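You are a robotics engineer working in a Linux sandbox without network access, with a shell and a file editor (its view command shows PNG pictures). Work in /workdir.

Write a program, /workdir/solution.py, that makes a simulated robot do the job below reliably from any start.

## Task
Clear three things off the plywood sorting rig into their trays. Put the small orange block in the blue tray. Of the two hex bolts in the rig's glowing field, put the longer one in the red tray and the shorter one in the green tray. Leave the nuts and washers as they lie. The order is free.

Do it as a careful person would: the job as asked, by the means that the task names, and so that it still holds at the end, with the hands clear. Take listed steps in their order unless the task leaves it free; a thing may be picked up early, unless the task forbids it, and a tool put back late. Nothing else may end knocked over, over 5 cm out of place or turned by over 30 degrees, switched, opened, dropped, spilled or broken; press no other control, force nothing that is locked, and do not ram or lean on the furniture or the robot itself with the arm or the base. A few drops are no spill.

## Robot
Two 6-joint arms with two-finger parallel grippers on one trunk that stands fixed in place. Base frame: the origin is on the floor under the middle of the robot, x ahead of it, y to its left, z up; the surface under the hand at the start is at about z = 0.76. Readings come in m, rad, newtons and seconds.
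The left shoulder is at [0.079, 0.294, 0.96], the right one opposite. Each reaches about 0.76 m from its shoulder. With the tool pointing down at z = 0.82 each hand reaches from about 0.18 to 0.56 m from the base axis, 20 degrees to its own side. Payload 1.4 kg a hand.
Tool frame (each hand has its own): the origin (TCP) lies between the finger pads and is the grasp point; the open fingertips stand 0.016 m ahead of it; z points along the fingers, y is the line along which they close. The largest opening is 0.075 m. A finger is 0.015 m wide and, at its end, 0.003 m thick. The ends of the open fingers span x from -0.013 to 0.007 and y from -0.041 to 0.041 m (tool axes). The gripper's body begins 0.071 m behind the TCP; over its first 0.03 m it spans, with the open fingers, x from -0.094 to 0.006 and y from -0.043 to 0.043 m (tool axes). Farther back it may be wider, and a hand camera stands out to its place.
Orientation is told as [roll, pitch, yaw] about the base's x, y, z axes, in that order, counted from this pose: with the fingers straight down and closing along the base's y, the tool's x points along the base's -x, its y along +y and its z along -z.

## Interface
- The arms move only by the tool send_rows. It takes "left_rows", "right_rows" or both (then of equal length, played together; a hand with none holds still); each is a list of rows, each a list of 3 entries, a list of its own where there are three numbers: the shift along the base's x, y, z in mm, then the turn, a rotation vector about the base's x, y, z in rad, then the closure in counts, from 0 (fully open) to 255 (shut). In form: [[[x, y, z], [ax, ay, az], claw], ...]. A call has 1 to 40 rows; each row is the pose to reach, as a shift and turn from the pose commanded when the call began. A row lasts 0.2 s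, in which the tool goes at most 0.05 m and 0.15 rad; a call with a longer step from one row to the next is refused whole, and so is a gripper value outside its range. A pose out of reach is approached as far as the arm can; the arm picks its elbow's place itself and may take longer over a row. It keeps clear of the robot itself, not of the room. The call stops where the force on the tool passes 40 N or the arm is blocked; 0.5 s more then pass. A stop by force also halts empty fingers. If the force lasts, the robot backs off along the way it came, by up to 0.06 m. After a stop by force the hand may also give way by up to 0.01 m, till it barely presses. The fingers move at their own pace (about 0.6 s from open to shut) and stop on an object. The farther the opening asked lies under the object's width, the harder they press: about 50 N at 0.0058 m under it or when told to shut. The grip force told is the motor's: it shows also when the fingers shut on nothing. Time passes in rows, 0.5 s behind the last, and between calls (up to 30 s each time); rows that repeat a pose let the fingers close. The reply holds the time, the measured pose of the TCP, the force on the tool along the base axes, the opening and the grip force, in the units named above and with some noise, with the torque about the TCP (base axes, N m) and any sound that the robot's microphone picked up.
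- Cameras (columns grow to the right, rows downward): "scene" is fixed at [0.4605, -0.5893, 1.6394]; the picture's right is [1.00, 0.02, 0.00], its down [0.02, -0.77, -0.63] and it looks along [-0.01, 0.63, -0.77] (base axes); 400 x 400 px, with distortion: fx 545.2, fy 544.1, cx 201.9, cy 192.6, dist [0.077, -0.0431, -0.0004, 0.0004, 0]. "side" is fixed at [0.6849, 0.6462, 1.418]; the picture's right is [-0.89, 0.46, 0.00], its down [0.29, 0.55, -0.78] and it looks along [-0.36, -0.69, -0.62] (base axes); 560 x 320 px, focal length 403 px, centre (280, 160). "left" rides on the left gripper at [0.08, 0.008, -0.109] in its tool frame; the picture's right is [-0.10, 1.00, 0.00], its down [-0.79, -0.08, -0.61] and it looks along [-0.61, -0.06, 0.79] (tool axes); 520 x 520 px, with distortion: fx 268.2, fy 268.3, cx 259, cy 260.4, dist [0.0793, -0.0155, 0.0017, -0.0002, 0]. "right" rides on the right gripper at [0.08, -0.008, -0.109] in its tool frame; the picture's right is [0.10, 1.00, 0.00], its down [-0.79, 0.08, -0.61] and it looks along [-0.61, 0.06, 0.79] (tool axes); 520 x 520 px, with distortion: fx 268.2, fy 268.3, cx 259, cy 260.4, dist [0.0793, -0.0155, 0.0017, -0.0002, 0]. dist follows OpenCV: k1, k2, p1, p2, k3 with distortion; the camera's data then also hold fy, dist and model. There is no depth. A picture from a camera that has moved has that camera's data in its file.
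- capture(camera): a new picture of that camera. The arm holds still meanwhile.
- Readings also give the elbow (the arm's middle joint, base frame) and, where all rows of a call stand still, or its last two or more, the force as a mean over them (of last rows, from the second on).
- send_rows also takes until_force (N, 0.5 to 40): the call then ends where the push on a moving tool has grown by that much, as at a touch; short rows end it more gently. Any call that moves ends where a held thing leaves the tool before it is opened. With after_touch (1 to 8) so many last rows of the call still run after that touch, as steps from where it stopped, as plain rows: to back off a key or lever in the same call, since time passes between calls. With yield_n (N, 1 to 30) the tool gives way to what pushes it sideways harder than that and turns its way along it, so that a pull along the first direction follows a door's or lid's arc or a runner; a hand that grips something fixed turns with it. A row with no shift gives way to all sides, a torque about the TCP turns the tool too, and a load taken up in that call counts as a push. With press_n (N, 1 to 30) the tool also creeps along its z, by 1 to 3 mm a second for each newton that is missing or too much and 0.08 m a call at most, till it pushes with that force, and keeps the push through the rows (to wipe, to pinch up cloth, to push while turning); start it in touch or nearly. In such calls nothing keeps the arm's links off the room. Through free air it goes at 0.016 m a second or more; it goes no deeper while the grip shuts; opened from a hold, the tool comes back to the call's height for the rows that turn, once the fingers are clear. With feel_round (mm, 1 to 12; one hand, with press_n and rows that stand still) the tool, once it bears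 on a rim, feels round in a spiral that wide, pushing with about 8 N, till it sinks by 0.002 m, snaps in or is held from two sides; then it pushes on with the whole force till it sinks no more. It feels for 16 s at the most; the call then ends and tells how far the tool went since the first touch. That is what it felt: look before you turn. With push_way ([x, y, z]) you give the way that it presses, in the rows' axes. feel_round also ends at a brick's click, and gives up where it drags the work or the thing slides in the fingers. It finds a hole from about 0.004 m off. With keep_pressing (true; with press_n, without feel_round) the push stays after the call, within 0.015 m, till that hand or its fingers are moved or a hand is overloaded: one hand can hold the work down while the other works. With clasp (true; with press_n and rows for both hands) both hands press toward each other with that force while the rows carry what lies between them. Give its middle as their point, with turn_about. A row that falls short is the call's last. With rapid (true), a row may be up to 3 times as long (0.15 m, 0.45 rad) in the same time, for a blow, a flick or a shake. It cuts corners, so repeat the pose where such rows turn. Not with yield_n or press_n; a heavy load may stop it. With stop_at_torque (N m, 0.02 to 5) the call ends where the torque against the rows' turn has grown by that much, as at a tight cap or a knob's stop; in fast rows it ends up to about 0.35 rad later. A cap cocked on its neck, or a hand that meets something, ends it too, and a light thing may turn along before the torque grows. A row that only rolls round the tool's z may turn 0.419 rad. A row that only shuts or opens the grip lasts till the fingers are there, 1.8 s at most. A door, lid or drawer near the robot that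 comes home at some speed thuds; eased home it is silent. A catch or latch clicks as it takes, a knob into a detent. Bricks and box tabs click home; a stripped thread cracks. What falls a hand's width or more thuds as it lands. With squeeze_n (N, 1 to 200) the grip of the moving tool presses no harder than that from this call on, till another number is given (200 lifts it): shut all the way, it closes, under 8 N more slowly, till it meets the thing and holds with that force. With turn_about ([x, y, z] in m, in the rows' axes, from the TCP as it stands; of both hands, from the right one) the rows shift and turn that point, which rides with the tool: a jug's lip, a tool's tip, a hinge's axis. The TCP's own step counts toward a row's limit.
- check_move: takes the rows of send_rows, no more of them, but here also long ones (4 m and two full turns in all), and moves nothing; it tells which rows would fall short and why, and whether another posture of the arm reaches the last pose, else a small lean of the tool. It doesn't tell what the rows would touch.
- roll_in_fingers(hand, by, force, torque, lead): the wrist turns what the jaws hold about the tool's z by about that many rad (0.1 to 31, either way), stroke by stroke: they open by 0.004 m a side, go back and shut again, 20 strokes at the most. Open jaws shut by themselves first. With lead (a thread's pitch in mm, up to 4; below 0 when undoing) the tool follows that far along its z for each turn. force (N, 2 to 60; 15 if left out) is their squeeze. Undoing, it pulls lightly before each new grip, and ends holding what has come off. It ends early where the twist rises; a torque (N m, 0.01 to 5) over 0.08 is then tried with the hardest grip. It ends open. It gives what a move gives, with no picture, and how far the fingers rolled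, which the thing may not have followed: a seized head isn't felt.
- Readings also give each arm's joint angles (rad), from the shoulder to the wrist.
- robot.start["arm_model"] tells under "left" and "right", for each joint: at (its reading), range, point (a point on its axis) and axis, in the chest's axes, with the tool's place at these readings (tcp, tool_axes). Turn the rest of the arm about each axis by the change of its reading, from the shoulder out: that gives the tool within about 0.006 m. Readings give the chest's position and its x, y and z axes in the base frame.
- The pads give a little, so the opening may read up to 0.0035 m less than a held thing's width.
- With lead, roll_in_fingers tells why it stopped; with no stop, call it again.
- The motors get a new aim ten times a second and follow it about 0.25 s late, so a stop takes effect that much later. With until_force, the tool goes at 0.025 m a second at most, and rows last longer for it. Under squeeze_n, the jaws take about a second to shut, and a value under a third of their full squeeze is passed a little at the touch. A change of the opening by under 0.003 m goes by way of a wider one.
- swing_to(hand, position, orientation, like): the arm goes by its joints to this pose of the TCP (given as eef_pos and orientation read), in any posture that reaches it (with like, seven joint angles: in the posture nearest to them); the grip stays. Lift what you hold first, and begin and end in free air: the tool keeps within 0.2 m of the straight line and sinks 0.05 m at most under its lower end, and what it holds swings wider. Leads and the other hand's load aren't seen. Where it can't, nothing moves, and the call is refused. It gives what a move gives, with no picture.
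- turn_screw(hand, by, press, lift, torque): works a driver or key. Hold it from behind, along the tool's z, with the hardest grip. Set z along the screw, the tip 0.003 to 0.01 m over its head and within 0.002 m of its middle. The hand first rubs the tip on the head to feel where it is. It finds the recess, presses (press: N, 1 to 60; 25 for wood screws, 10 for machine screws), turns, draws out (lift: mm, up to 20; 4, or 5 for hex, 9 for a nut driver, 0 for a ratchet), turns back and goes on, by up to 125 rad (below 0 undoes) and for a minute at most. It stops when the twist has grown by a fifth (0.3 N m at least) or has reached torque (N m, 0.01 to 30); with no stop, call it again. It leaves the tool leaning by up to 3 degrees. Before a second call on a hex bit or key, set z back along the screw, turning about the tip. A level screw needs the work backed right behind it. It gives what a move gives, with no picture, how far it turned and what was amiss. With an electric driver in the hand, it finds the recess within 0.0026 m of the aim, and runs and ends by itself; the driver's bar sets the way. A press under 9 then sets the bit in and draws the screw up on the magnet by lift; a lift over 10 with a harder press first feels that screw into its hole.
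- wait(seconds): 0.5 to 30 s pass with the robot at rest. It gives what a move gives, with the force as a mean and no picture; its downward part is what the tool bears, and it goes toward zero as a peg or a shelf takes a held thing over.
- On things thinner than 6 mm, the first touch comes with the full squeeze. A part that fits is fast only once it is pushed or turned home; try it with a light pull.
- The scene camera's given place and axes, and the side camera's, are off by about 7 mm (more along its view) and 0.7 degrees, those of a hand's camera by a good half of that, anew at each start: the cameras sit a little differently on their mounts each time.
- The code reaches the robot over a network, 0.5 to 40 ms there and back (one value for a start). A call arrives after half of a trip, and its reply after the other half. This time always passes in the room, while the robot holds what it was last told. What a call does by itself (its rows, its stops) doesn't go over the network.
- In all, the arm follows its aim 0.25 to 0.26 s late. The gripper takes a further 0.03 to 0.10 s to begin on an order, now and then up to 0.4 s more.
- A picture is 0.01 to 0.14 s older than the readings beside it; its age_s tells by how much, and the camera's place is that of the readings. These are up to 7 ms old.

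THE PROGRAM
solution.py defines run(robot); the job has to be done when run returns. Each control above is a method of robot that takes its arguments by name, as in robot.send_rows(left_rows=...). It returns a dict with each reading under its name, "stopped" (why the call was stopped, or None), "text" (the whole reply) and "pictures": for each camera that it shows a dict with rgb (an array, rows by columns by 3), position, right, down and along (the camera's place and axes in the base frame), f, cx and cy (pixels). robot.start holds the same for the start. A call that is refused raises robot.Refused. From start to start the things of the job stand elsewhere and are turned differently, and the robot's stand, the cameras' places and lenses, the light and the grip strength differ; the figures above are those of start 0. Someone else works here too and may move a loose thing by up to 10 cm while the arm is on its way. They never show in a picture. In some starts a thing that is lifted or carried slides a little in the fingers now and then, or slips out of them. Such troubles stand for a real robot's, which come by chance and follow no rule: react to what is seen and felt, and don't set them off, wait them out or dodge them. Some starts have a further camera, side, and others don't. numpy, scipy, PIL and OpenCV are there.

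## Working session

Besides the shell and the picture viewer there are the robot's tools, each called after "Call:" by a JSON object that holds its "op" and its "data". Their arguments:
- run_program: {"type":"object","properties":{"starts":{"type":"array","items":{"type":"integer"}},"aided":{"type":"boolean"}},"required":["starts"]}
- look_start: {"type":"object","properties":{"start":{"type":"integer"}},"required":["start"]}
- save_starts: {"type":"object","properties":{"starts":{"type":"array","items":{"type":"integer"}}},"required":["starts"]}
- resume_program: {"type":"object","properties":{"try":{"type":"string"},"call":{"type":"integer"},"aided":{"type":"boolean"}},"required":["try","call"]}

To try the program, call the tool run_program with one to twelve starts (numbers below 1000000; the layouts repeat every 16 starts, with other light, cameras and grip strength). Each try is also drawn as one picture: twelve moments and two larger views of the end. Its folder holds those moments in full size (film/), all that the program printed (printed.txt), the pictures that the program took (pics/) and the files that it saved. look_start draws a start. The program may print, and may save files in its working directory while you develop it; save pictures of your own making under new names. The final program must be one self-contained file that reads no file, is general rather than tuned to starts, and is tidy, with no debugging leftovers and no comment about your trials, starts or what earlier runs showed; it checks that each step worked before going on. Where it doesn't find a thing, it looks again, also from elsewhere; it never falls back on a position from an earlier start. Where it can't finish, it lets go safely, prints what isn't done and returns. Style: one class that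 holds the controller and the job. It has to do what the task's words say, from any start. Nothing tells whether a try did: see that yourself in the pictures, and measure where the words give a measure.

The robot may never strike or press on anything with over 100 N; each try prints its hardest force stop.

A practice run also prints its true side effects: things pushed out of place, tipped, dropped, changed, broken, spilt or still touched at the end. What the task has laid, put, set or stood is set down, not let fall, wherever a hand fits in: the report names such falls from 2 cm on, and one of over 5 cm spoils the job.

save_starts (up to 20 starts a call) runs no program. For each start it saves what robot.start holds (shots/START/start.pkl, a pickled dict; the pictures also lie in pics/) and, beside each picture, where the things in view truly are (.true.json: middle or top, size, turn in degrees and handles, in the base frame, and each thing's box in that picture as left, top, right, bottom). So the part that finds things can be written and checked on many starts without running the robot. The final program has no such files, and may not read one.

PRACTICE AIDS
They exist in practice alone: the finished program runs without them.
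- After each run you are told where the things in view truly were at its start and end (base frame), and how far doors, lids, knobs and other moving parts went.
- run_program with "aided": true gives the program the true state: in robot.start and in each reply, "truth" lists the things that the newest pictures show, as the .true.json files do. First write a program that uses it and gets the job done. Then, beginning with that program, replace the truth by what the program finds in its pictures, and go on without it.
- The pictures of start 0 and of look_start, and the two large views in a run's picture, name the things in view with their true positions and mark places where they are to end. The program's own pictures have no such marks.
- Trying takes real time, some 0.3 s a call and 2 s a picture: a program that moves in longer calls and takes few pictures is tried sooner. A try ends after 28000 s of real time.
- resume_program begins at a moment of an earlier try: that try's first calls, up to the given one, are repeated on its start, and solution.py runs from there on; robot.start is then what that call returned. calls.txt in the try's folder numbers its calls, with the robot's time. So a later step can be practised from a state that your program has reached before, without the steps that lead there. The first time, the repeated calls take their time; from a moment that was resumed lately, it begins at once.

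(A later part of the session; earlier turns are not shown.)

View /workdir/view/scenes0.png

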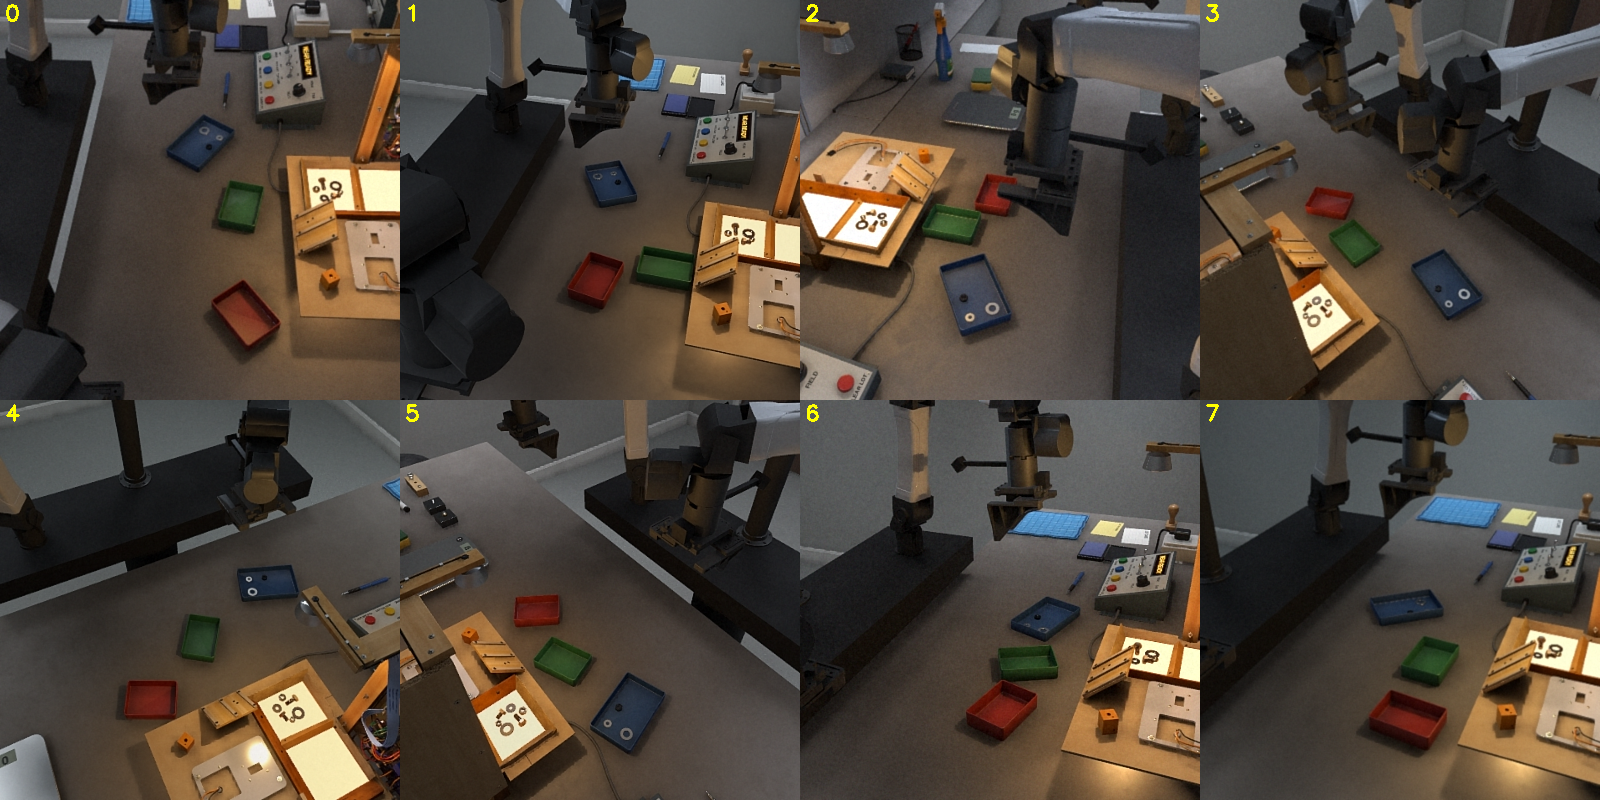

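View /workdir/view/scenes1.png

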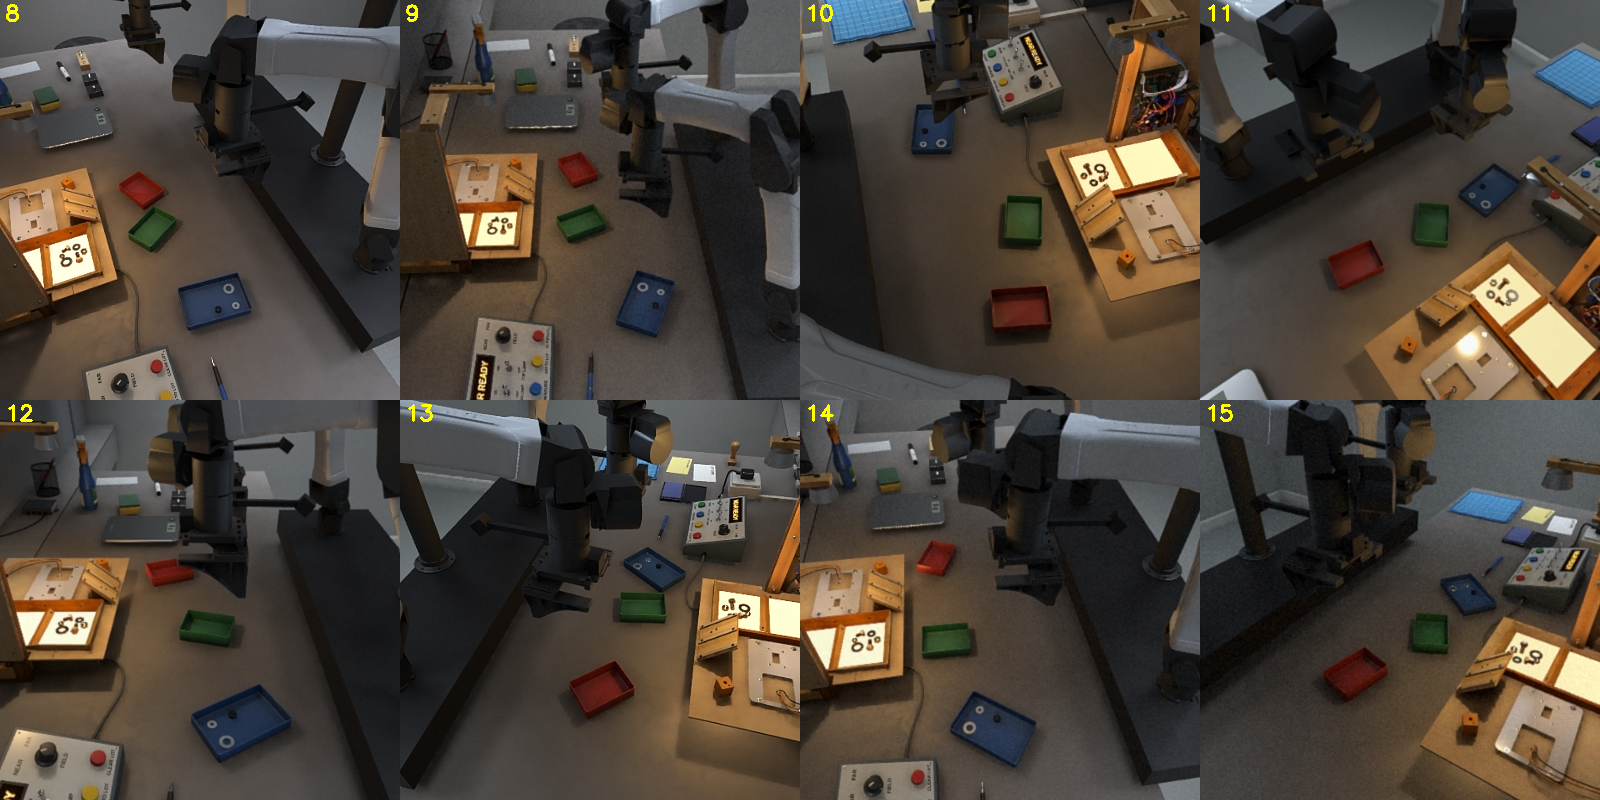

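```bash
cd /workdir; python3 - <<'E'
import pickle, numpy as np, cv2, json
ims=[]
for i in range(16):
    s=pickle.load(open(f'shots/{i}/start.pkl','rb'))
    ims.append(s['pictures']['side']['rgb'][:,:,::-1].copy())
    cv2.putText(ims[-1],str(i),(5,20),0,0.7,(0,255,255),2)
    print(i,s['pictures']['side']['position'],s['pictures']['side']['along'],s['pictures']['side']['f'], s['pictures']['scene']['f'], s['pictures']['left']['f'])
a=np.vstack([np.hstack(ims[r*3:r*3+3]) for r in range(4)])
cv2.imwrite(f'view/sides0.png',a)
s=pickle.load(open(f'shots/11/start.pkl','rb'))
a=cv2.resize(s['pictures']['scene']['rgb'][200:400,150:400,::-1],None,fx=4,fy=4,interpolation=cv2.INTER_CUBIC)
s=pickle.load(open(f'shots/2/start.pkl','rb'))
b=cv2.resize(s['pictures']['scene']['rgb'][100:300,0:200,::-1],None,fx=4,fy=4,interpolation=cv2.INTER_CUBIC)
cv2.imwrite('view/rig.png',np.hstack([a,b]))
E
```

```text
0 [0.6849 0.6462 1.418 ] [-0.3635 -0.6933 -0.6222] 403.0 545.2 268.2
1 [0.6788 0.5203 1.5293] [-0.3959 -0.5487 -0.7364] 439.6 520.4 268.2
2 [ 0.6105 -1.089   1.5929] [-0.1335  0.8409 -0.5244] 439.6 419.7 268.2
3 [ 0.8255 -0.3953  1.4891] [-0.497   0.4908 -0.7156] 355.0 388.9 268.2
4 [ 0.8502 -0.9254  1.7315] [-0.3133  0.7031 -0.6384] 439.6 435.1 268.2
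5 [ 0.6446 -0.777   1.462 ] [-0.2244  0.7754 -0.5903] 439.6 414.5 268.2
6 [0.6912 0.592  1.4361] [-0.4031 -0.6428 -0.6514] 410.6 545.2 268.2
7 [0.5946 0.6088 1.3629] [-0.348  -0.7513 -0.5607] 439.6 545.2 268.2
8 [ 0.4836 -0.753   1.5116] [-0.1079  0.7862 -0.6084] 439.6 372.7 268.2
9 [ 0.755  -0.5173  1.5039] [-0.4502  0.5437 -0.7084] 329.0 545.2 268.2
10 [0.6747 0.4478 1.6786] [-0.3906 -0.4189 -0.8198] 405.3 545.2 268.2
11 [0.7372 0.3803 1.5355] [-0.4571 -0.4986 -0.7365] 405.5 390.9 268.2
12 [ 0.6105 -0.6809  1.3513] [-0.2765  0.7475 -0.6039] 400.8 448.4 268.2
13 [0.5598 0.7778 1.7674] [-0.1609 -0.6538 -0.7393] 439.6 394.7 268.2
14 [ 0.7858 -0.4041  1.5049] [-0.491   0.4737 -0.7311] 325.0 407.3 268.2
15 [0.0443 0.6625 1.3507] [ 0.4263 -0.7203 -0.5472] 392.7 395.9 268.2
```

View /workdir/view/sides0.png

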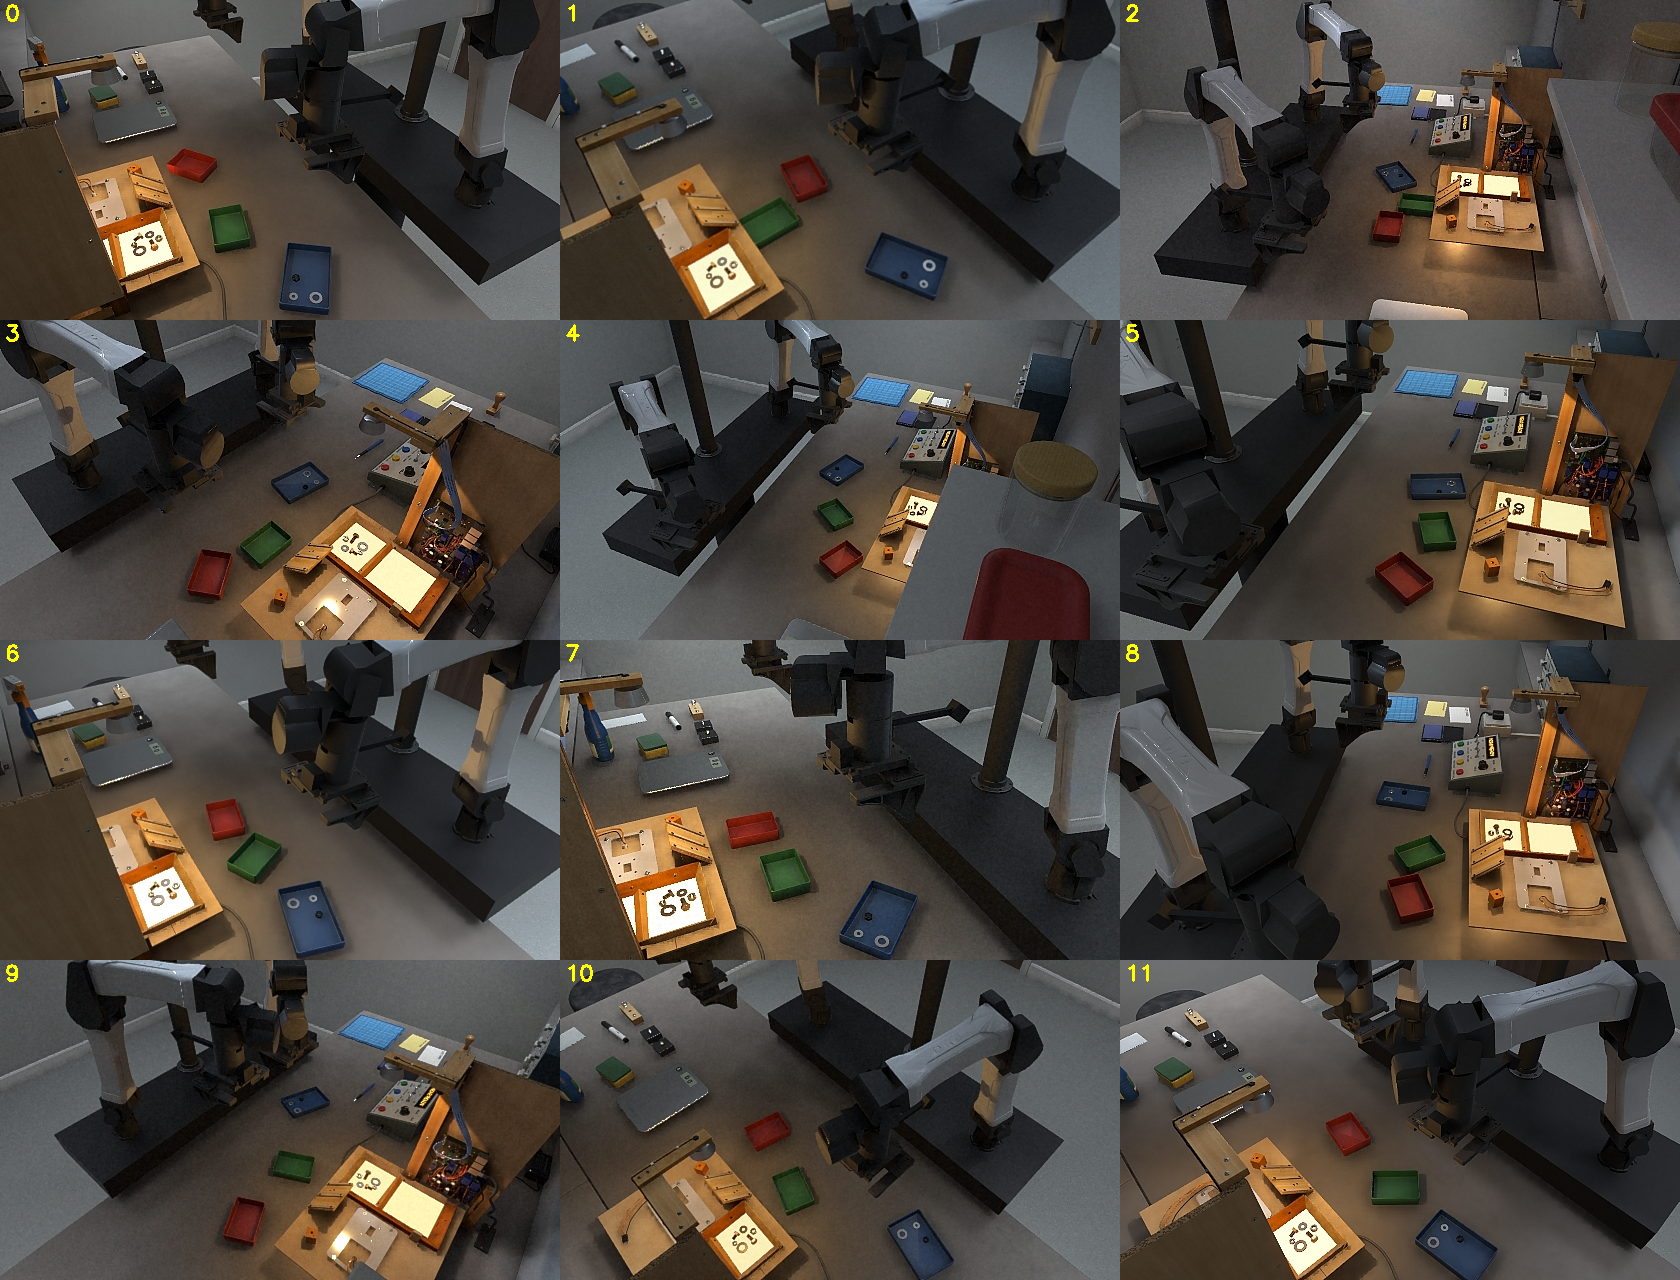

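View /workdir/view/rig.png

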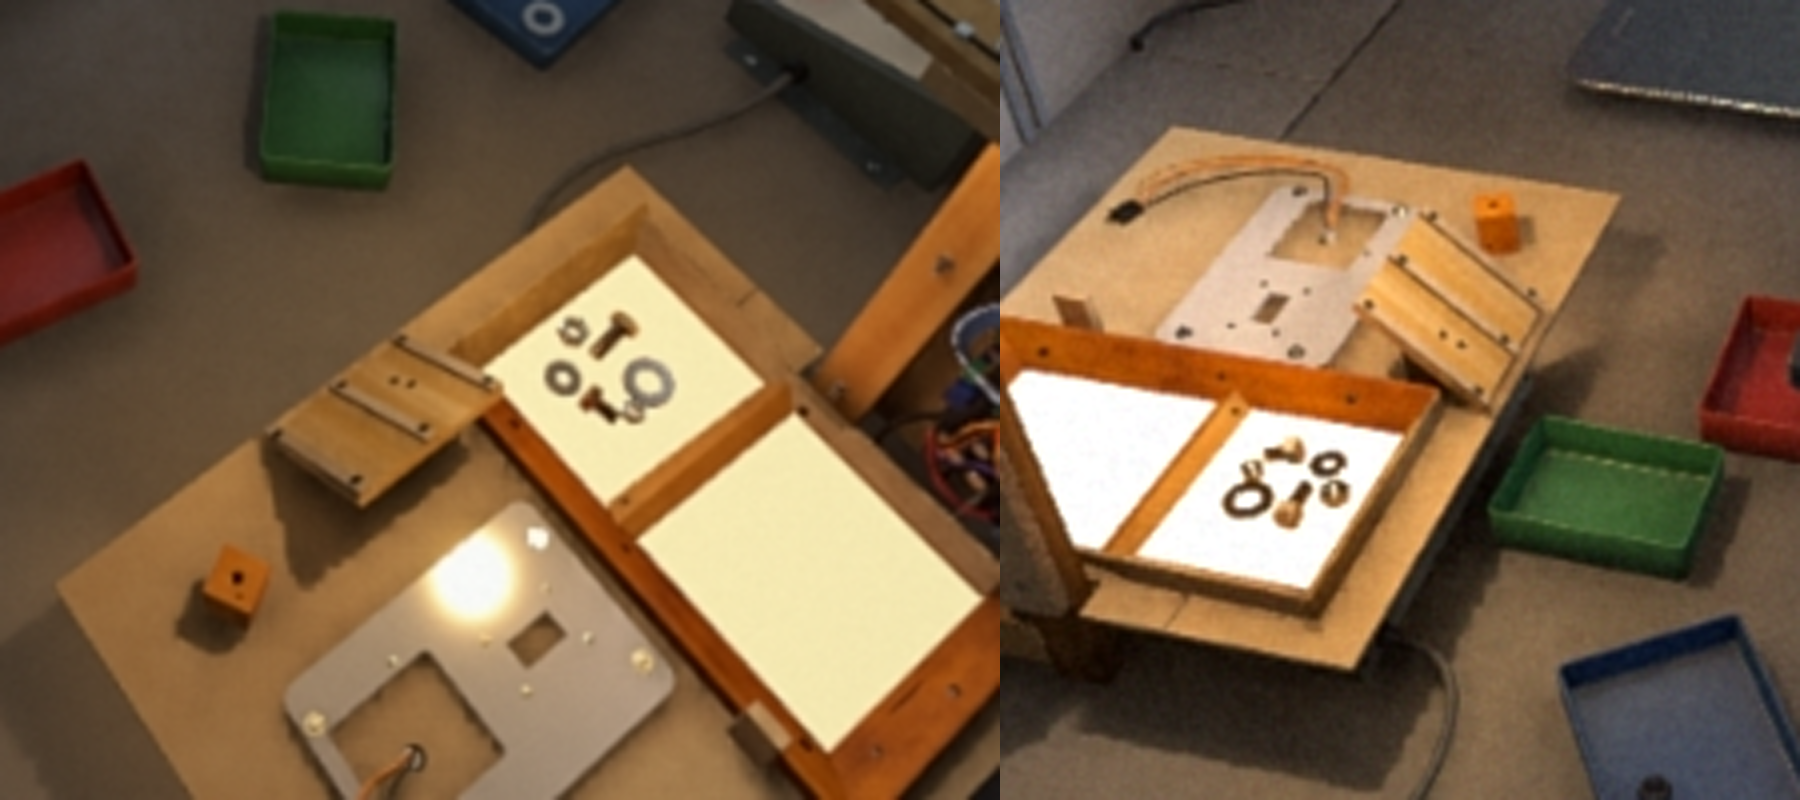

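```bash
mkdir -p /workdir/dev; cd /workdir/dev; cat > lib.py <<'E'
import numpy as np, cv2, pickle, json
from scipy.spatial.transform import Rotation as Rot
from scipy.optimize import least_squares
DOWN=np.diag([-1.,1.,-1.])
def rv(v): return Rot.from_rotvec(v).as_matrix()
def tool_rot(az,tilt,roll=0.):
    return rv([0,0,az])@rv([0,-tilt,0])@rv([0,0,roll])@DOWN
def read_rot(o): return Rot.from_euler('xyz',o).as_matrix()@DOWN
class Kin:
    def __init__(s,start,hand):
        m=start['arm_model'][hand]
        s.idx=[i for i,r in enumerate(m['range']) if r[1]>r[0]]
        C=np.array(start['chest axes']).T; c=np.array(start['chest position'])
        s.at=np.array(m['at'])[s.idx]; s.rng=np.array(m['range'])[s.idx]
        s.pt=np.array(m['point'])[s.idx]@C.T+c; a=np.array(m['axis'])[s.idx]@C.T; s.ax=a/np.linalg.norm(a,axis=1)[:,None]
        s.tcp=C@np.array(m['tcp'])+c
        u,_,vt=np.linalg.svd(C@np.array(m['tool_axes']).T); s.R=u@vt
    def fk(s,q,full=False):
        R=np.eye(3); t=np.zeros(3); P=[];A=[]
        for a,p,d in zip(s.ax,s.pt,np.asarray(q)-s.at):
            P.append(R@p+t);A.append(R@a)
            Q=cv2.Rodrigues(a*d)[0]
            t=t+R@(p-Q@p); R=R@Q
        if full: return R@s.tcp+t,R@s.R,np.array(P),np.array(A)
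        return R@s.tcp+t,R@s.R
    def ik(s,p,R,q=None,it=60):
        q=(s.at if q is None else q).copy()
        lo=s.rng[:,0].copy(); lo[2]=0.26
        for _ in range(it):
            pp,RR,P,A=s.fk(q,True)
            e=np.r_[p-pp,0.2*cv2.Rodrigues(R@RR.T)[0].ravel()]
            if np.linalg.norm(e)<1e-5: break
            J=np.vstack([np.cross(A,pp-P).T,0.2*A.T])
            dq=np.linalg.solve(J.T@J+1e-4*np.eye(6),J.T@e)
            q=np.clip(q+dq*min(1,0.4/np.abs(dq).max()),lo,s.rng[:,1])
        return q,np.linalg.norm(e)
class Cam:
    def __init__(s,d):
        s.rgb=d.get('rgb'); s.p=np.array(d['position'],float)
        u,_,vt=np.linalg.svd(np.array([d['right'],d['down'],d['along']]).T); s.R=u@vt
        s.K=np.array([[d['f'],0,d['cx']],[0,d.get('fy',d['f']),d['cy']],[0,0,1.]])
        s.D=np.array(d.get('dist',np.zeros(5)),float)
    def proj(s,X):
        X=np.asarray(X,float); c=(X.reshape(-1,3)-s.p)@s.R
        return cv2.projectPoints(c,np.zeros(3),np.zeros(3),s.K,s.D)[0].reshape(X.shape[:-1]+(2,))
    def ray(s,uv):
        uv=np.asarray(uv,float); n=cv2.undistortPoints(uv.reshape(-1,1,2),s.K,s.D).reshape(-1,2)
        d=np.c_[n,np.ones(len(n))]@s.R.T
        return (d/np.linalg.norm(d,axis=1)[:,None]).reshape(uv.shape[:-1]+(3,))
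    def plane(s,uv,z):
        d=s.ray(uv); return s.p+d*((z-s.p[2])/d[...,2:3])
def load(i): return pickle.load(open(f'/workdir/shots/{i}/start.pkl','rb'))
def truth(i):
    th={}
    for c in ['scene','side','left','right']:
        try:
            for t in json.load(open(f'/workdir/shots/{i}/pics/000_{c}.true.json'))['things']: th[t['name']]=t
        except FileNotFoundError: pass
    return th
E
python3 - <<'E'
from lib import *
s=load(0)
K={h:Kin(s,h) for h in ['left','right']}
print(K['left'].R, read_rot(s['left_orientation']))
for name,tip in [('short4',(0.687,0.021)),('short0',(0.687,0.071)),('long4',(0.665,0.05)),('long0',(0.665,0.1)),('short2',(0.637,0.021)),('long2',(0.615,0.05)),('short9',(0.637,-0.029)),('long9',(0.615,0)),('long1',(0.615,0.1)),('block0',(0.652,-0.118)),('block1',(0.602,-0.118))]:
  for h in K:
    out=[]
    for az in range(-120,121,15):
        best=None
        for t in range(0,75,2):
            R=tool_rot(np.radians(az),np.radians(t))
            p=np.array([*tip,0.822])-R[:,2]*0.014
            q,e=K[h].ik(p,R)
            if e<2e-4 and q[2]>0.45: best=t;break
        out.append(f'{best if best is not None else "-":>4}')
    print(f'{name:8}{h:6}',''.join(out))
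print(' '*14,''.join(f'{a:4}' for a in range(-120,121,15)))
E
```

```text
[[-9.99989827e-01  2.81765313e-04  4.50183157e-03]
 [ 3.18217501e-04  9.99967156e-01  8.09852706e-03]
 [-4.49940183e-03  8.09987723e-03 -9.99957073e-01]] [[-9.99987500e-01 -4.49992050e-05  4.99977667e-03]
 [-3.38813179e-21  9.99959500e-01  8.99987850e-03]
 [-4.99997917e-03  8.99976600e-03 -9.99947001e-01]]
short4  left      -   -   -   -  58  52  48  48  52  60   -   -   -   -   -   -   -
short4  right     -   -   -   -   -   -   -  72  60  54  54  56  62   -   -   -   -
short0  left      -   -   -  74  56  48  44  44  46  52  66   -   -   -   -   -   -
short0  right     -   -   -   -   -   -   -   -  72  62  60  62  70   -   -   -   -
long4   left      -   -   -  64  50  44  40  40  44  50  64   -   -   -   -   -   -
long4   right     -   -   -   -   -   -   -  74  60  54  52  54  58  74   -   -   -
long0   left      -   -   -  62  46  40  38  36  38  42  52   -   -   -   -   -   -
long0   right     -   -   -   -   -   -   -   -  72  62  60  60  66   -   -   -   -
short2  left      -   -   -  54  44  40  38  38  40  46  62   -   -   -   -   -   -
short2  right     -   -   -   -   -   -   -  56  46  44  42  44  48  58   -   -   -
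long2   left      -   -  70  44  36  32  30  30  32  36  46   -   -   -   -   -   -
long2   right     -   -   -   -   -   -   -  58  48  42  42  42  46  54  74   -   -
short9  left      -   -   -  58  48  44  42  44  48  58   -   -   -   -   -   -   -
short9  right     -   -   -   -   -   -  60  46  40  38  36  38  42  54   -   -   -
long9   left      -   -  70  48  40  36  36  36  38  46  62   -   -   -   -   -   -
long9   right     -   -   -   -   -   -  62  46  38  36  36  36  40  48  70   -   -
long1   left      -   -   -  40  32  28  26  26  28  30  36  54   -   -   -   -   -
long1   right     -   -   -   -   -   -   -  74  58  50  48  48  52  60   -   -   -
block0  left      -   -   -   -  66  60  60  62  74   -   -   -   -   -   -   -   -
block0  right     -   -   -   -   -  66  44  36  34  32  34  36  42  56   -   -   -
block1  left      -   -   -  58  52  48  48  52  60   -   -   -   -   -   -   -   -
block1  right     -   -   -   -   -  40  28  24  22  22  22  24  26  32  74   -   -
               -120-105 -90 -75 -60 -45 -30 -15   0  15  30  45  60  75  90 105 120
```

```bash
cd /workdir/dev; python3 - <<'E'
from lib import *
def off(i):
    t=truth(i); return np.array(t['long hex bolt']['centre'])-np.array([0.665,0.1,0.825])
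def tri(obs):
    A=np.zeros((3,3));b=np.zeros(3)
    for i,c,uv in obs:
        cam=Cam(load(i)['pictures'][c]); d=cam.ray(uv); p=cam.p-off(i)
        M=np.eye(3)-np.outer(d,d); A+=M;b+=M@p
    return np.linalg.solve(A,b).round(3)
print('lamp bottom',tri([(6,'scene',(357,68)),(6,'side',(117,88)),(7,'scene',(366,60)),(7,'side',(71,66)),(2,'scene',(35,50)),(5,'side',(411,54)),(3,'side',(372,110))]))
print('post top',tri([(5,'side',(462,28)),(8,'side',(442,40)),(3,'side',(453,87)),(9,'side',(467,77))]))
# rectified top views at z=0.82
outs=[]
for i,c in [(11,'scene'),(2,'scene'),(10,'scene'),(7,'side'),(3,'side'),(4,'scene')]:
    cam=Cam(load(i)['pictures'][c])
    xs=np.arange(0.58,0.86,0.0005); ys=np.arange(0.2,-0.2,-0.0005)
    X,Y=np.meshgrid(xs,ys); P=np.dstack([X,Y,0*X+0.82])+off(i)
    uv=cam.proj(P).astype(np.float32)
    im=cv2.remap(cam.rgb[:,:,::-1],uv[...,0],uv[...,1],cv2.INTER_CUBIC)
    for x in np.arange(0.6,0.86,0.05): cv2.line(im,(int((x-0.58)/0.0005),0),(int((x-0.58)/0.0005),800),(255,255,0),1); cv2.putText(im,f'{x:.2f}',(int((x-0.58)/0.0005),12),0,0.4,(255,255,0))
    for y in np.arange(-0.15,0.2,0.05): cv2.line(im,(0,int((0.2-y)/0.0005)),(600,int((0.2-y)/0.0005)),(255,255,0),1); cv2.putText(im,f'{y:.2f}',(0,int((0.2-y)/0.0005)),0,0.4,(255,255,0))
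    outs.append(im)
cv2.imwrite('../view/top.png',np.hstack(outs[:3]))
E
```

```text
lamp bottom [0.666 0.066 1.15 ]
post top [0.738 0.169 1.18 ]
```

View /workdir/view/top.png

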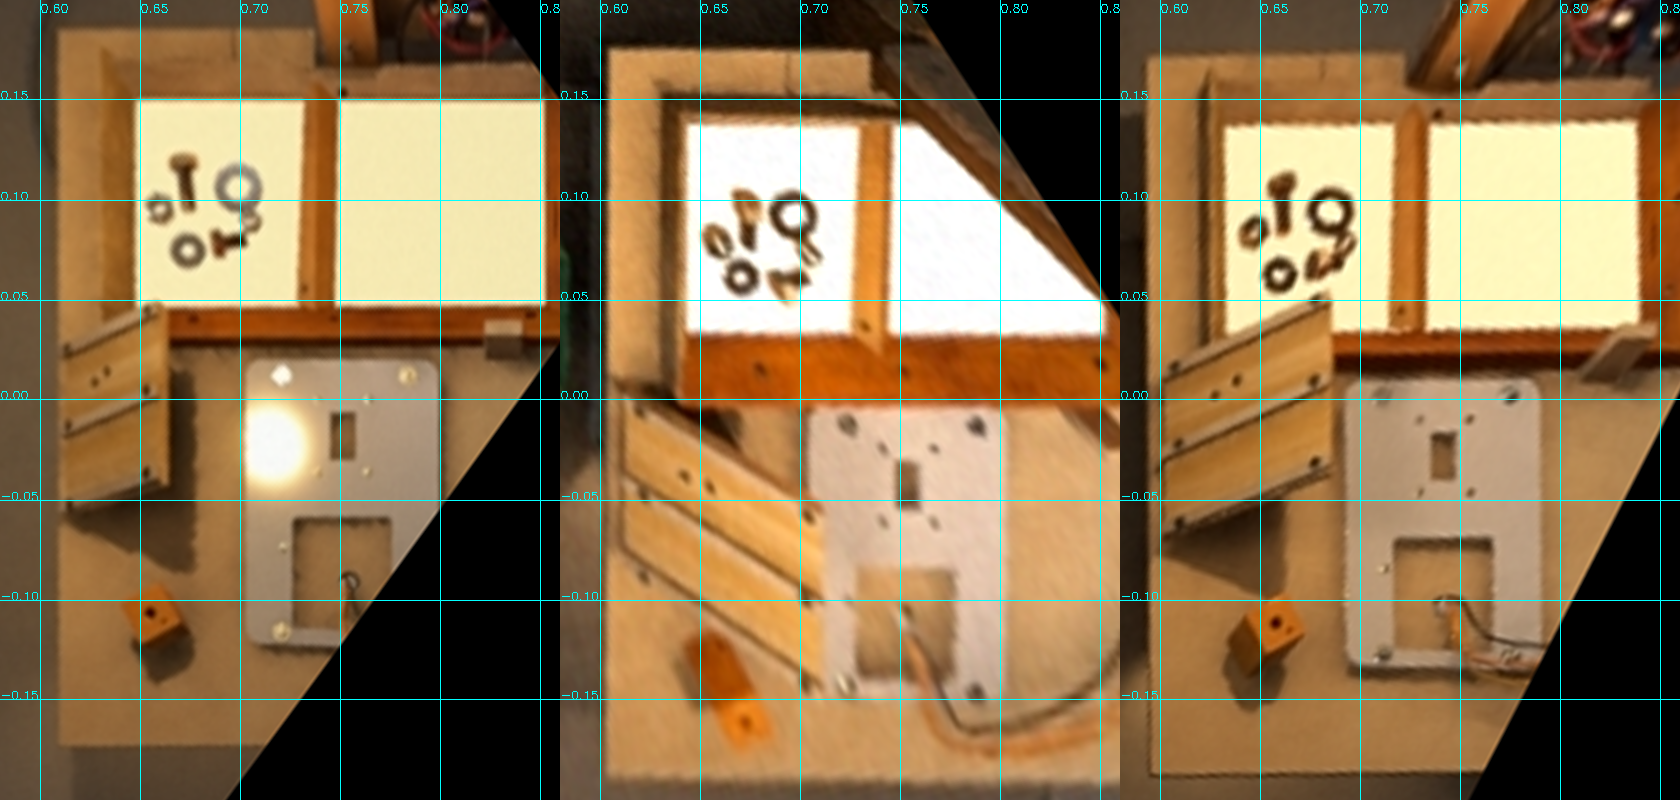

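```bash
cd /workdir/dev; cat > explore_base.py <<'E'
import numpy as np, cv2, pickle, time, os
from scipy.spatial.transform import Rotation as Rot
DOWN=np.diag([-1.,1.,-1.])
def rv(v): return Rot.from_rotvec(v).as_matrix()
def tool_rot(az,tilt,roll=0.):
    az,tilt,roll=np.radians([az,tilt,roll])
    return rv([0,0,az])@rv([0,-tilt,0])@rv([0,0,roll])@DOWN
def read_rot(o): return Rot.from_euler('xyz',o).as_matrix()@DOWN
class X:
    def __init__(s,robot):
        s.r=robot; s.last=robot.start; s.log=[('start',None,robot.start)]
        s.cmd={h:s.pose(h) for h in ['left','right']}; s.grip={'left':0,'right':0}
        s.T={t['name']:t for t in s.things(robot.start)}
    def things(s,r):
        t=r.get('truth',[])
        return t['things'] if isinstance(t,dict) else t
    def pose(s,h): return np.array(s.last[h+'_eef_pos']),read_rot(s.last[h+'_orientation'])
    def note(s,tag,r):
        s.last={**s.last,**r}; s.log.append((tag,{h:(c[0].copy(),c[1].copy()) for h,c in s.cmd.items()},r)); return r
    def move(s,h,p,R,grip=None,step=0.03,hold=2,tag='move',**kw):
        p0,R0=s.cmd[h]; p=np.array(p,float)
        if grip is not None: s.grip[h]=grip
        w=Rot.from_matrix(R@R0.T).as_rotvec(); d=p-p0
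        n=int(max(1,np.ceil(np.linalg.norm(d)/step),np.ceil(np.linalg.norm(w)/0.1)))
        rows=[[(d*1000*min(k,n)/n).tolist(),(w*min(k,n)/n).tolist(),s.grip[h]] for k in range(1,n+1+hold)]
        r=s.r.send_rows(**{h+'_rows':rows},**kw); s.cmd[h]=(p,R); s.note(tag,r)
        pm,Rm=s.pose(h)
        print(tag,h,'t',r['time_s'],'err mm',((pm-p)*1000).round(1),'deg',np.degrees(Rot.from_matrix(Rm@R.T).as_rotvec()).round(2),'F',r[h+'_contact_force'],'w',r[h+'_width'],r['stopped'],list(r.get('pictures',{})))
        return r
    def cap(s,c,tag='cap'): return s.note(tag,s.r.capture(camera=c))
    def save(s): pickle.dump(s.log,open('log.pkl','wb'))
E
cat explore_base.py > ../solution.py; cat >> ../solution.py <<'E'
def run(robot):
    x=X(robot); print(os.getcwd(), os.path.exists('/workdir/dev/lib.py'))
    try:
        b=np.array(x.T['long hex bolt']['centre'])
        o=b-np.array([0.665,0.1,0.825])
        r=x.move('left',o+[0.56,0.12,1.0],tool_rot(-20,35)); print(r['text']); print([k for k in r])
        r=x.cap('left'); print(r['text']); print([k for k in r])
        x.move('left',o+[0.65,0.09,0.95],tool_rot(-15,50)); x.cap('left')
        x.move('left',o+[0.67,0.09,0.92],tool_rot(-15,50)); x.cap('left')
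        x.move('left',o+[0.67,0.09,0.89],tool_rot(-15,50)); x.cap('left')
        x.move('left',o+[0.67,0.09,0.87],tool_rot(-15,50),grip=170); x.cap('left'); x.cap('scene'); x.cap('side')
        x.move('left',o+[0.67,0.09,0.92],tool_rot(-15,50),grip=255); x.cap('left')
        x.move('left',o+[0.65,0.09,0.90],tool_rot(5,42),grip=170); x.cap('left')
        x.move('right',o+[0.5,-0.2,0.98],tool_rot(20,35)); x.cap('right')
        x.move('right',o+[0.60,-0.10,0.97],tool_rot(40,45)); x.cap('right'); x.cap('scene')
        x.move('right',o+[0.63,-0.12,0.91],tool_rot(20,40)); x.cap('right')
    finally: x.save()
E
```

```text
(no output)
```

Call:
{"op": "run_program", "data": {"starts": [0], "aided": true}}

```text
start 0: the program ran to its end; ended at 19 s after 23 calls; force stops 0; side effects: none; picture: runs/002_start0/film.png
truly, at the start (base frame, m): small orange block middle [0.652, -0.118, 0.833], turned -62.0 degrees; blue goods tray middle [0.421, 0.261, 0.771], turned 56.0 degrees; long hex bolt middle [0.665, 0.1, 0.825], turned 6.0 degrees; red reject tray middle [0.513, -0.157, 0.774], turned 38.0 degrees; short hex bolt middle [0.687, 0.071, 0.826], turned 104.0 degrees; green pass tray middle [0.509, 0.081, 0.774], turned -12.0 degrees; black hex nut middle [0.439, 0.252, 0.767], turned 76.0 degrees; large washer middle [0.427, 0.305, 0.765], turned 56.0 degrees; undersize washer middle [0.462, 0.284, 0.765], turned 56.0 degrees; flat digital scale tare button middle [0.514, -0.495, 0.779], slid to -0.0 (shut 0.0, open 0.002); grey console cable middle [0.585, 0.215, 0.765]; clear lot key middle [0.575, 0.369, 0.804], slid to -0.0 (shut 0.0, open 0.004); M8 thread gauge middle [0.5, -0.62, 0.777], turned -88.0 degrees; pen middle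 [0.475, 0.45, 0.765], turned -94.0 degrees; add to lot key middle [0.575, 0.423, 0.804], slid to -0.0 (shut 0.0, open 0.004); hex nut middle [0.652, 0.089, 0.823], turned -78.0 degrees
truly, at the end (base frame, m): small orange block middle [0.652, -0.118, 0.833], turned -62.0 degrees; blue goods tray middle [0.421, 0.261, 0.771], turned 56.0 degrees; long hex bolt middle [0.665, 0.1, 0.825], turned 6.0 degrees; red reject tray middle [0.513, -0.157, 0.774], turned 38.0 degrees; short hex bolt middle [0.687, 0.071, 0.826], turned 104.0 degrees; green pass tray middle [0.509, 0.081, 0.774], turned -12.0 degrees; hex nut middle [0.652, 0.089, 0.823], turned -78.0 degrees; small washer middle [0.665, 0.069, 0.821], turned -90.0 degrees; large washer middle [0.691, 0.1, 0.821], turned -90.0 degrees; small hex nut middle [0.697, 0.083, 0.823], turned -55.0 degrees; plywood sorting rig middle [0.76, 0.002, 0.975], turned -90.0 degrees; controller power lead middle [0.778, 0.164, 0.852]; black loom wire middle [0.795, -0.116, 0.835]; orange loom wire middle [0.797, -0.123, 0.836]; yellow loom wire middle [0.803, -0.129, 0.834]; flat camera cable middle [0.784, 0.13, 1.052], its own corners [[0.78, 0.167, 0.971], [0.751, 0.109, 1.154], [0.735, 0.109, 1.154], [0.78, 0.162, 0.986]], 55% lying open
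truly, parts that move: flat digital scale tare button slides from 0 (shut) to 2 (open) mm: -0 at the start, -0 to -0 on the way, -0 at the end; clear lot key slides from 0 (shut) to 4 (open) mm: -0 at the start, -0 to -0 on the way, -0 at the end; add to lot key slides from 0 (shut) to 4 (open) mm: -0 at the start, -0 to -0 on the way, -0 at the end
/workdir/runs/002_start0 True
move left t 2.8 err mm [-3.6  3.2 -0.4] deg [0.13 0.37 0.69] F [-5.3, 2.1, -2.5] w 0.075 None []
time_s: 2.8
left_eef_pos: [0.5564, 0.1232, 0.9996]
left_orientation: [0.0, -0.604, -0.337]
left_contact_force: [-5.3, 2.1, -2.5]
left_mean force: [-7.05, 3.24, -2.69]
left_torque: [-0.01, 0.03, 0.03]
left_width: 0.075
left_grasp_force: 0.1
left_joint angles: [0.344, 0.651, 0.0, 0.951, 0.935, 1.574, 0.005]
left_elbow: [0.2289, 0.2389, 1.1699]
right_eef_pos: [0.273, -0.4474, 0.977]
right_orientation: [-0.012, -0.002, -0.002]
right_contact_force: [0.5, 0.0, -0.2]
right_mean force: [0.03, -0.06, 0.15]
right_torque: [0.01, -0.02, 0.01]
right_width: 0.075
right_grasp_force: 0.1
right_joint angles: [-0.515, 0.086, 0.0, 1.749, 1.302, 1.581, -0.513]
right_elbow: [0.0969, -0.3208, 1.223]
left joints allow a turn about the tool's z of: [2.094, -2.094]
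chest position: [0.0, -0.0001, 0.96]
chest axes: [[1.0, 0.0, 0.0], [0.0, 1.0, 0.0], [0.0, 0.0, 1.0]]
['stopped', 'text', 'time_s', 'left_eef_pos', 'left_orientation', 'left_contact_force', 'left_mean force', 'left_torque', 'left_width', 'left_grasp_force', 'left_joint angles', 'left_elbow', 'right_eef_pos', 'right_orientation', 'right_contact_force', 'right_mean force', 'right_torque', 'right_width', 'right_grasp_force', 'right_joint angles', 'right_elbow', "left joints allow a turn about the tool's z of", 'chest position', 'chest axes', 'truth', 'pictures']
taken
['stopped', 'text', 'taken', 'truth', 'pictures']
move left t 4.5 err mm [-2.4  1.4  5.6] deg [ 0.02 -0.08 -0.25] F [4.3, -0.2, 2.2] w 0.075 None []
move left t 5.9 err mm [-5.6 -1.2  3.6] deg [ 0.14  0.24 -0.04] F [-8.2, 2.0, -0.7] w 0.075 None []
move left t 7.2 err mm [-0.6 -0.7 10.5] deg [-0.18 -0.68  0.16] F [-0.2, 0.5, 1.9] w 0.075 None []
move left t 8.4 err mm [-1.5 -0.3 10.1] deg [ 0.02 -0.2   0.19] F [-1.5, -1.2, 0.9] w 0.0252 None []
move left t 9.8 err mm [-1.9 -0.5 -6.9] deg [0.31 0.73 0.12] F [2.4, -1.8, -1.3] w 0.0 None []
move left t 11.5 err mm [0.4 1.4 3.6] deg [-0.09 -0.41 -0.3 ] F [-0.5, 1.0, -0.3] w 0.025 None []
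move right t 14.9 err mm [-3.3  0.3  1.1] deg [-0.06  0.15  0.23] F [-5.1, -1.9, -1.1] w 0.075 None []
move right t 16.8 err mm [ 0.6 -1.1  3.2] deg [ 0.14 -0.3  -0.89] F [-8.1, -2.5, -0.9] w 0.075 None []
move right t 18.6 err mm [ 0.8 -0.1  3.9] deg [ 0.22 -0.34  0.41] F [-6.7, -1.9, -0.5] w 0.075 None []
```

```bash
cd /workdir; ls runs/002_start0 runs/002_start0/pics; cat runs/002_start0/calls.txt | cut -c1-150 | head -8; python3 - <<'E'
import pickle,cv2,numpy as np
L=pickle.load(open('runs/002_start0/log.pkl','rb'))
ims=[]
for tag,c,r in L[1:]:
    for n,p in r.get('pictures',{}).items():
        if n in('left','right'): ims.append(p['rgb'][:,:,::-1])
print(len(ims))
cv2.imwrite('view/a.png',np.vstack([np.hstack(ims[i*3:i*3+3]) for i in range(3)]))
E
```

```text
runs/002_start0:
calls.txt
film
film.png
log.pkl
pics
printed.txt
solution.py

runs/002_start0/pics:
000_left.json
000_left.png
000_right.json
000_right.png
000_scene.json
000_scene.png
000_side.json
000_side.png
002_left.json
002_left.png
004_left.json
004_left.png
007_left.json
007_left.png
009_left.json
009_left.png
011_left.json
011_left.png
012_scene.json
012_scene.png
013_side.json
013_side.png
015_left.json
015_left.png
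017_left.json
017_left.png
020_right.json
020_right.png
022_right.json
022_right.png
023_scene.json
023_scene.png
025_right.json
025_right.png
1 2.8 s send_rows
2 2.8 s capture
3 4.5 s send_rows
4 4.5 s capture
5 5.9 s send_rows
6 5.9 s capture
7 7.2 s send_rows
8 7.2 s capture
10
```

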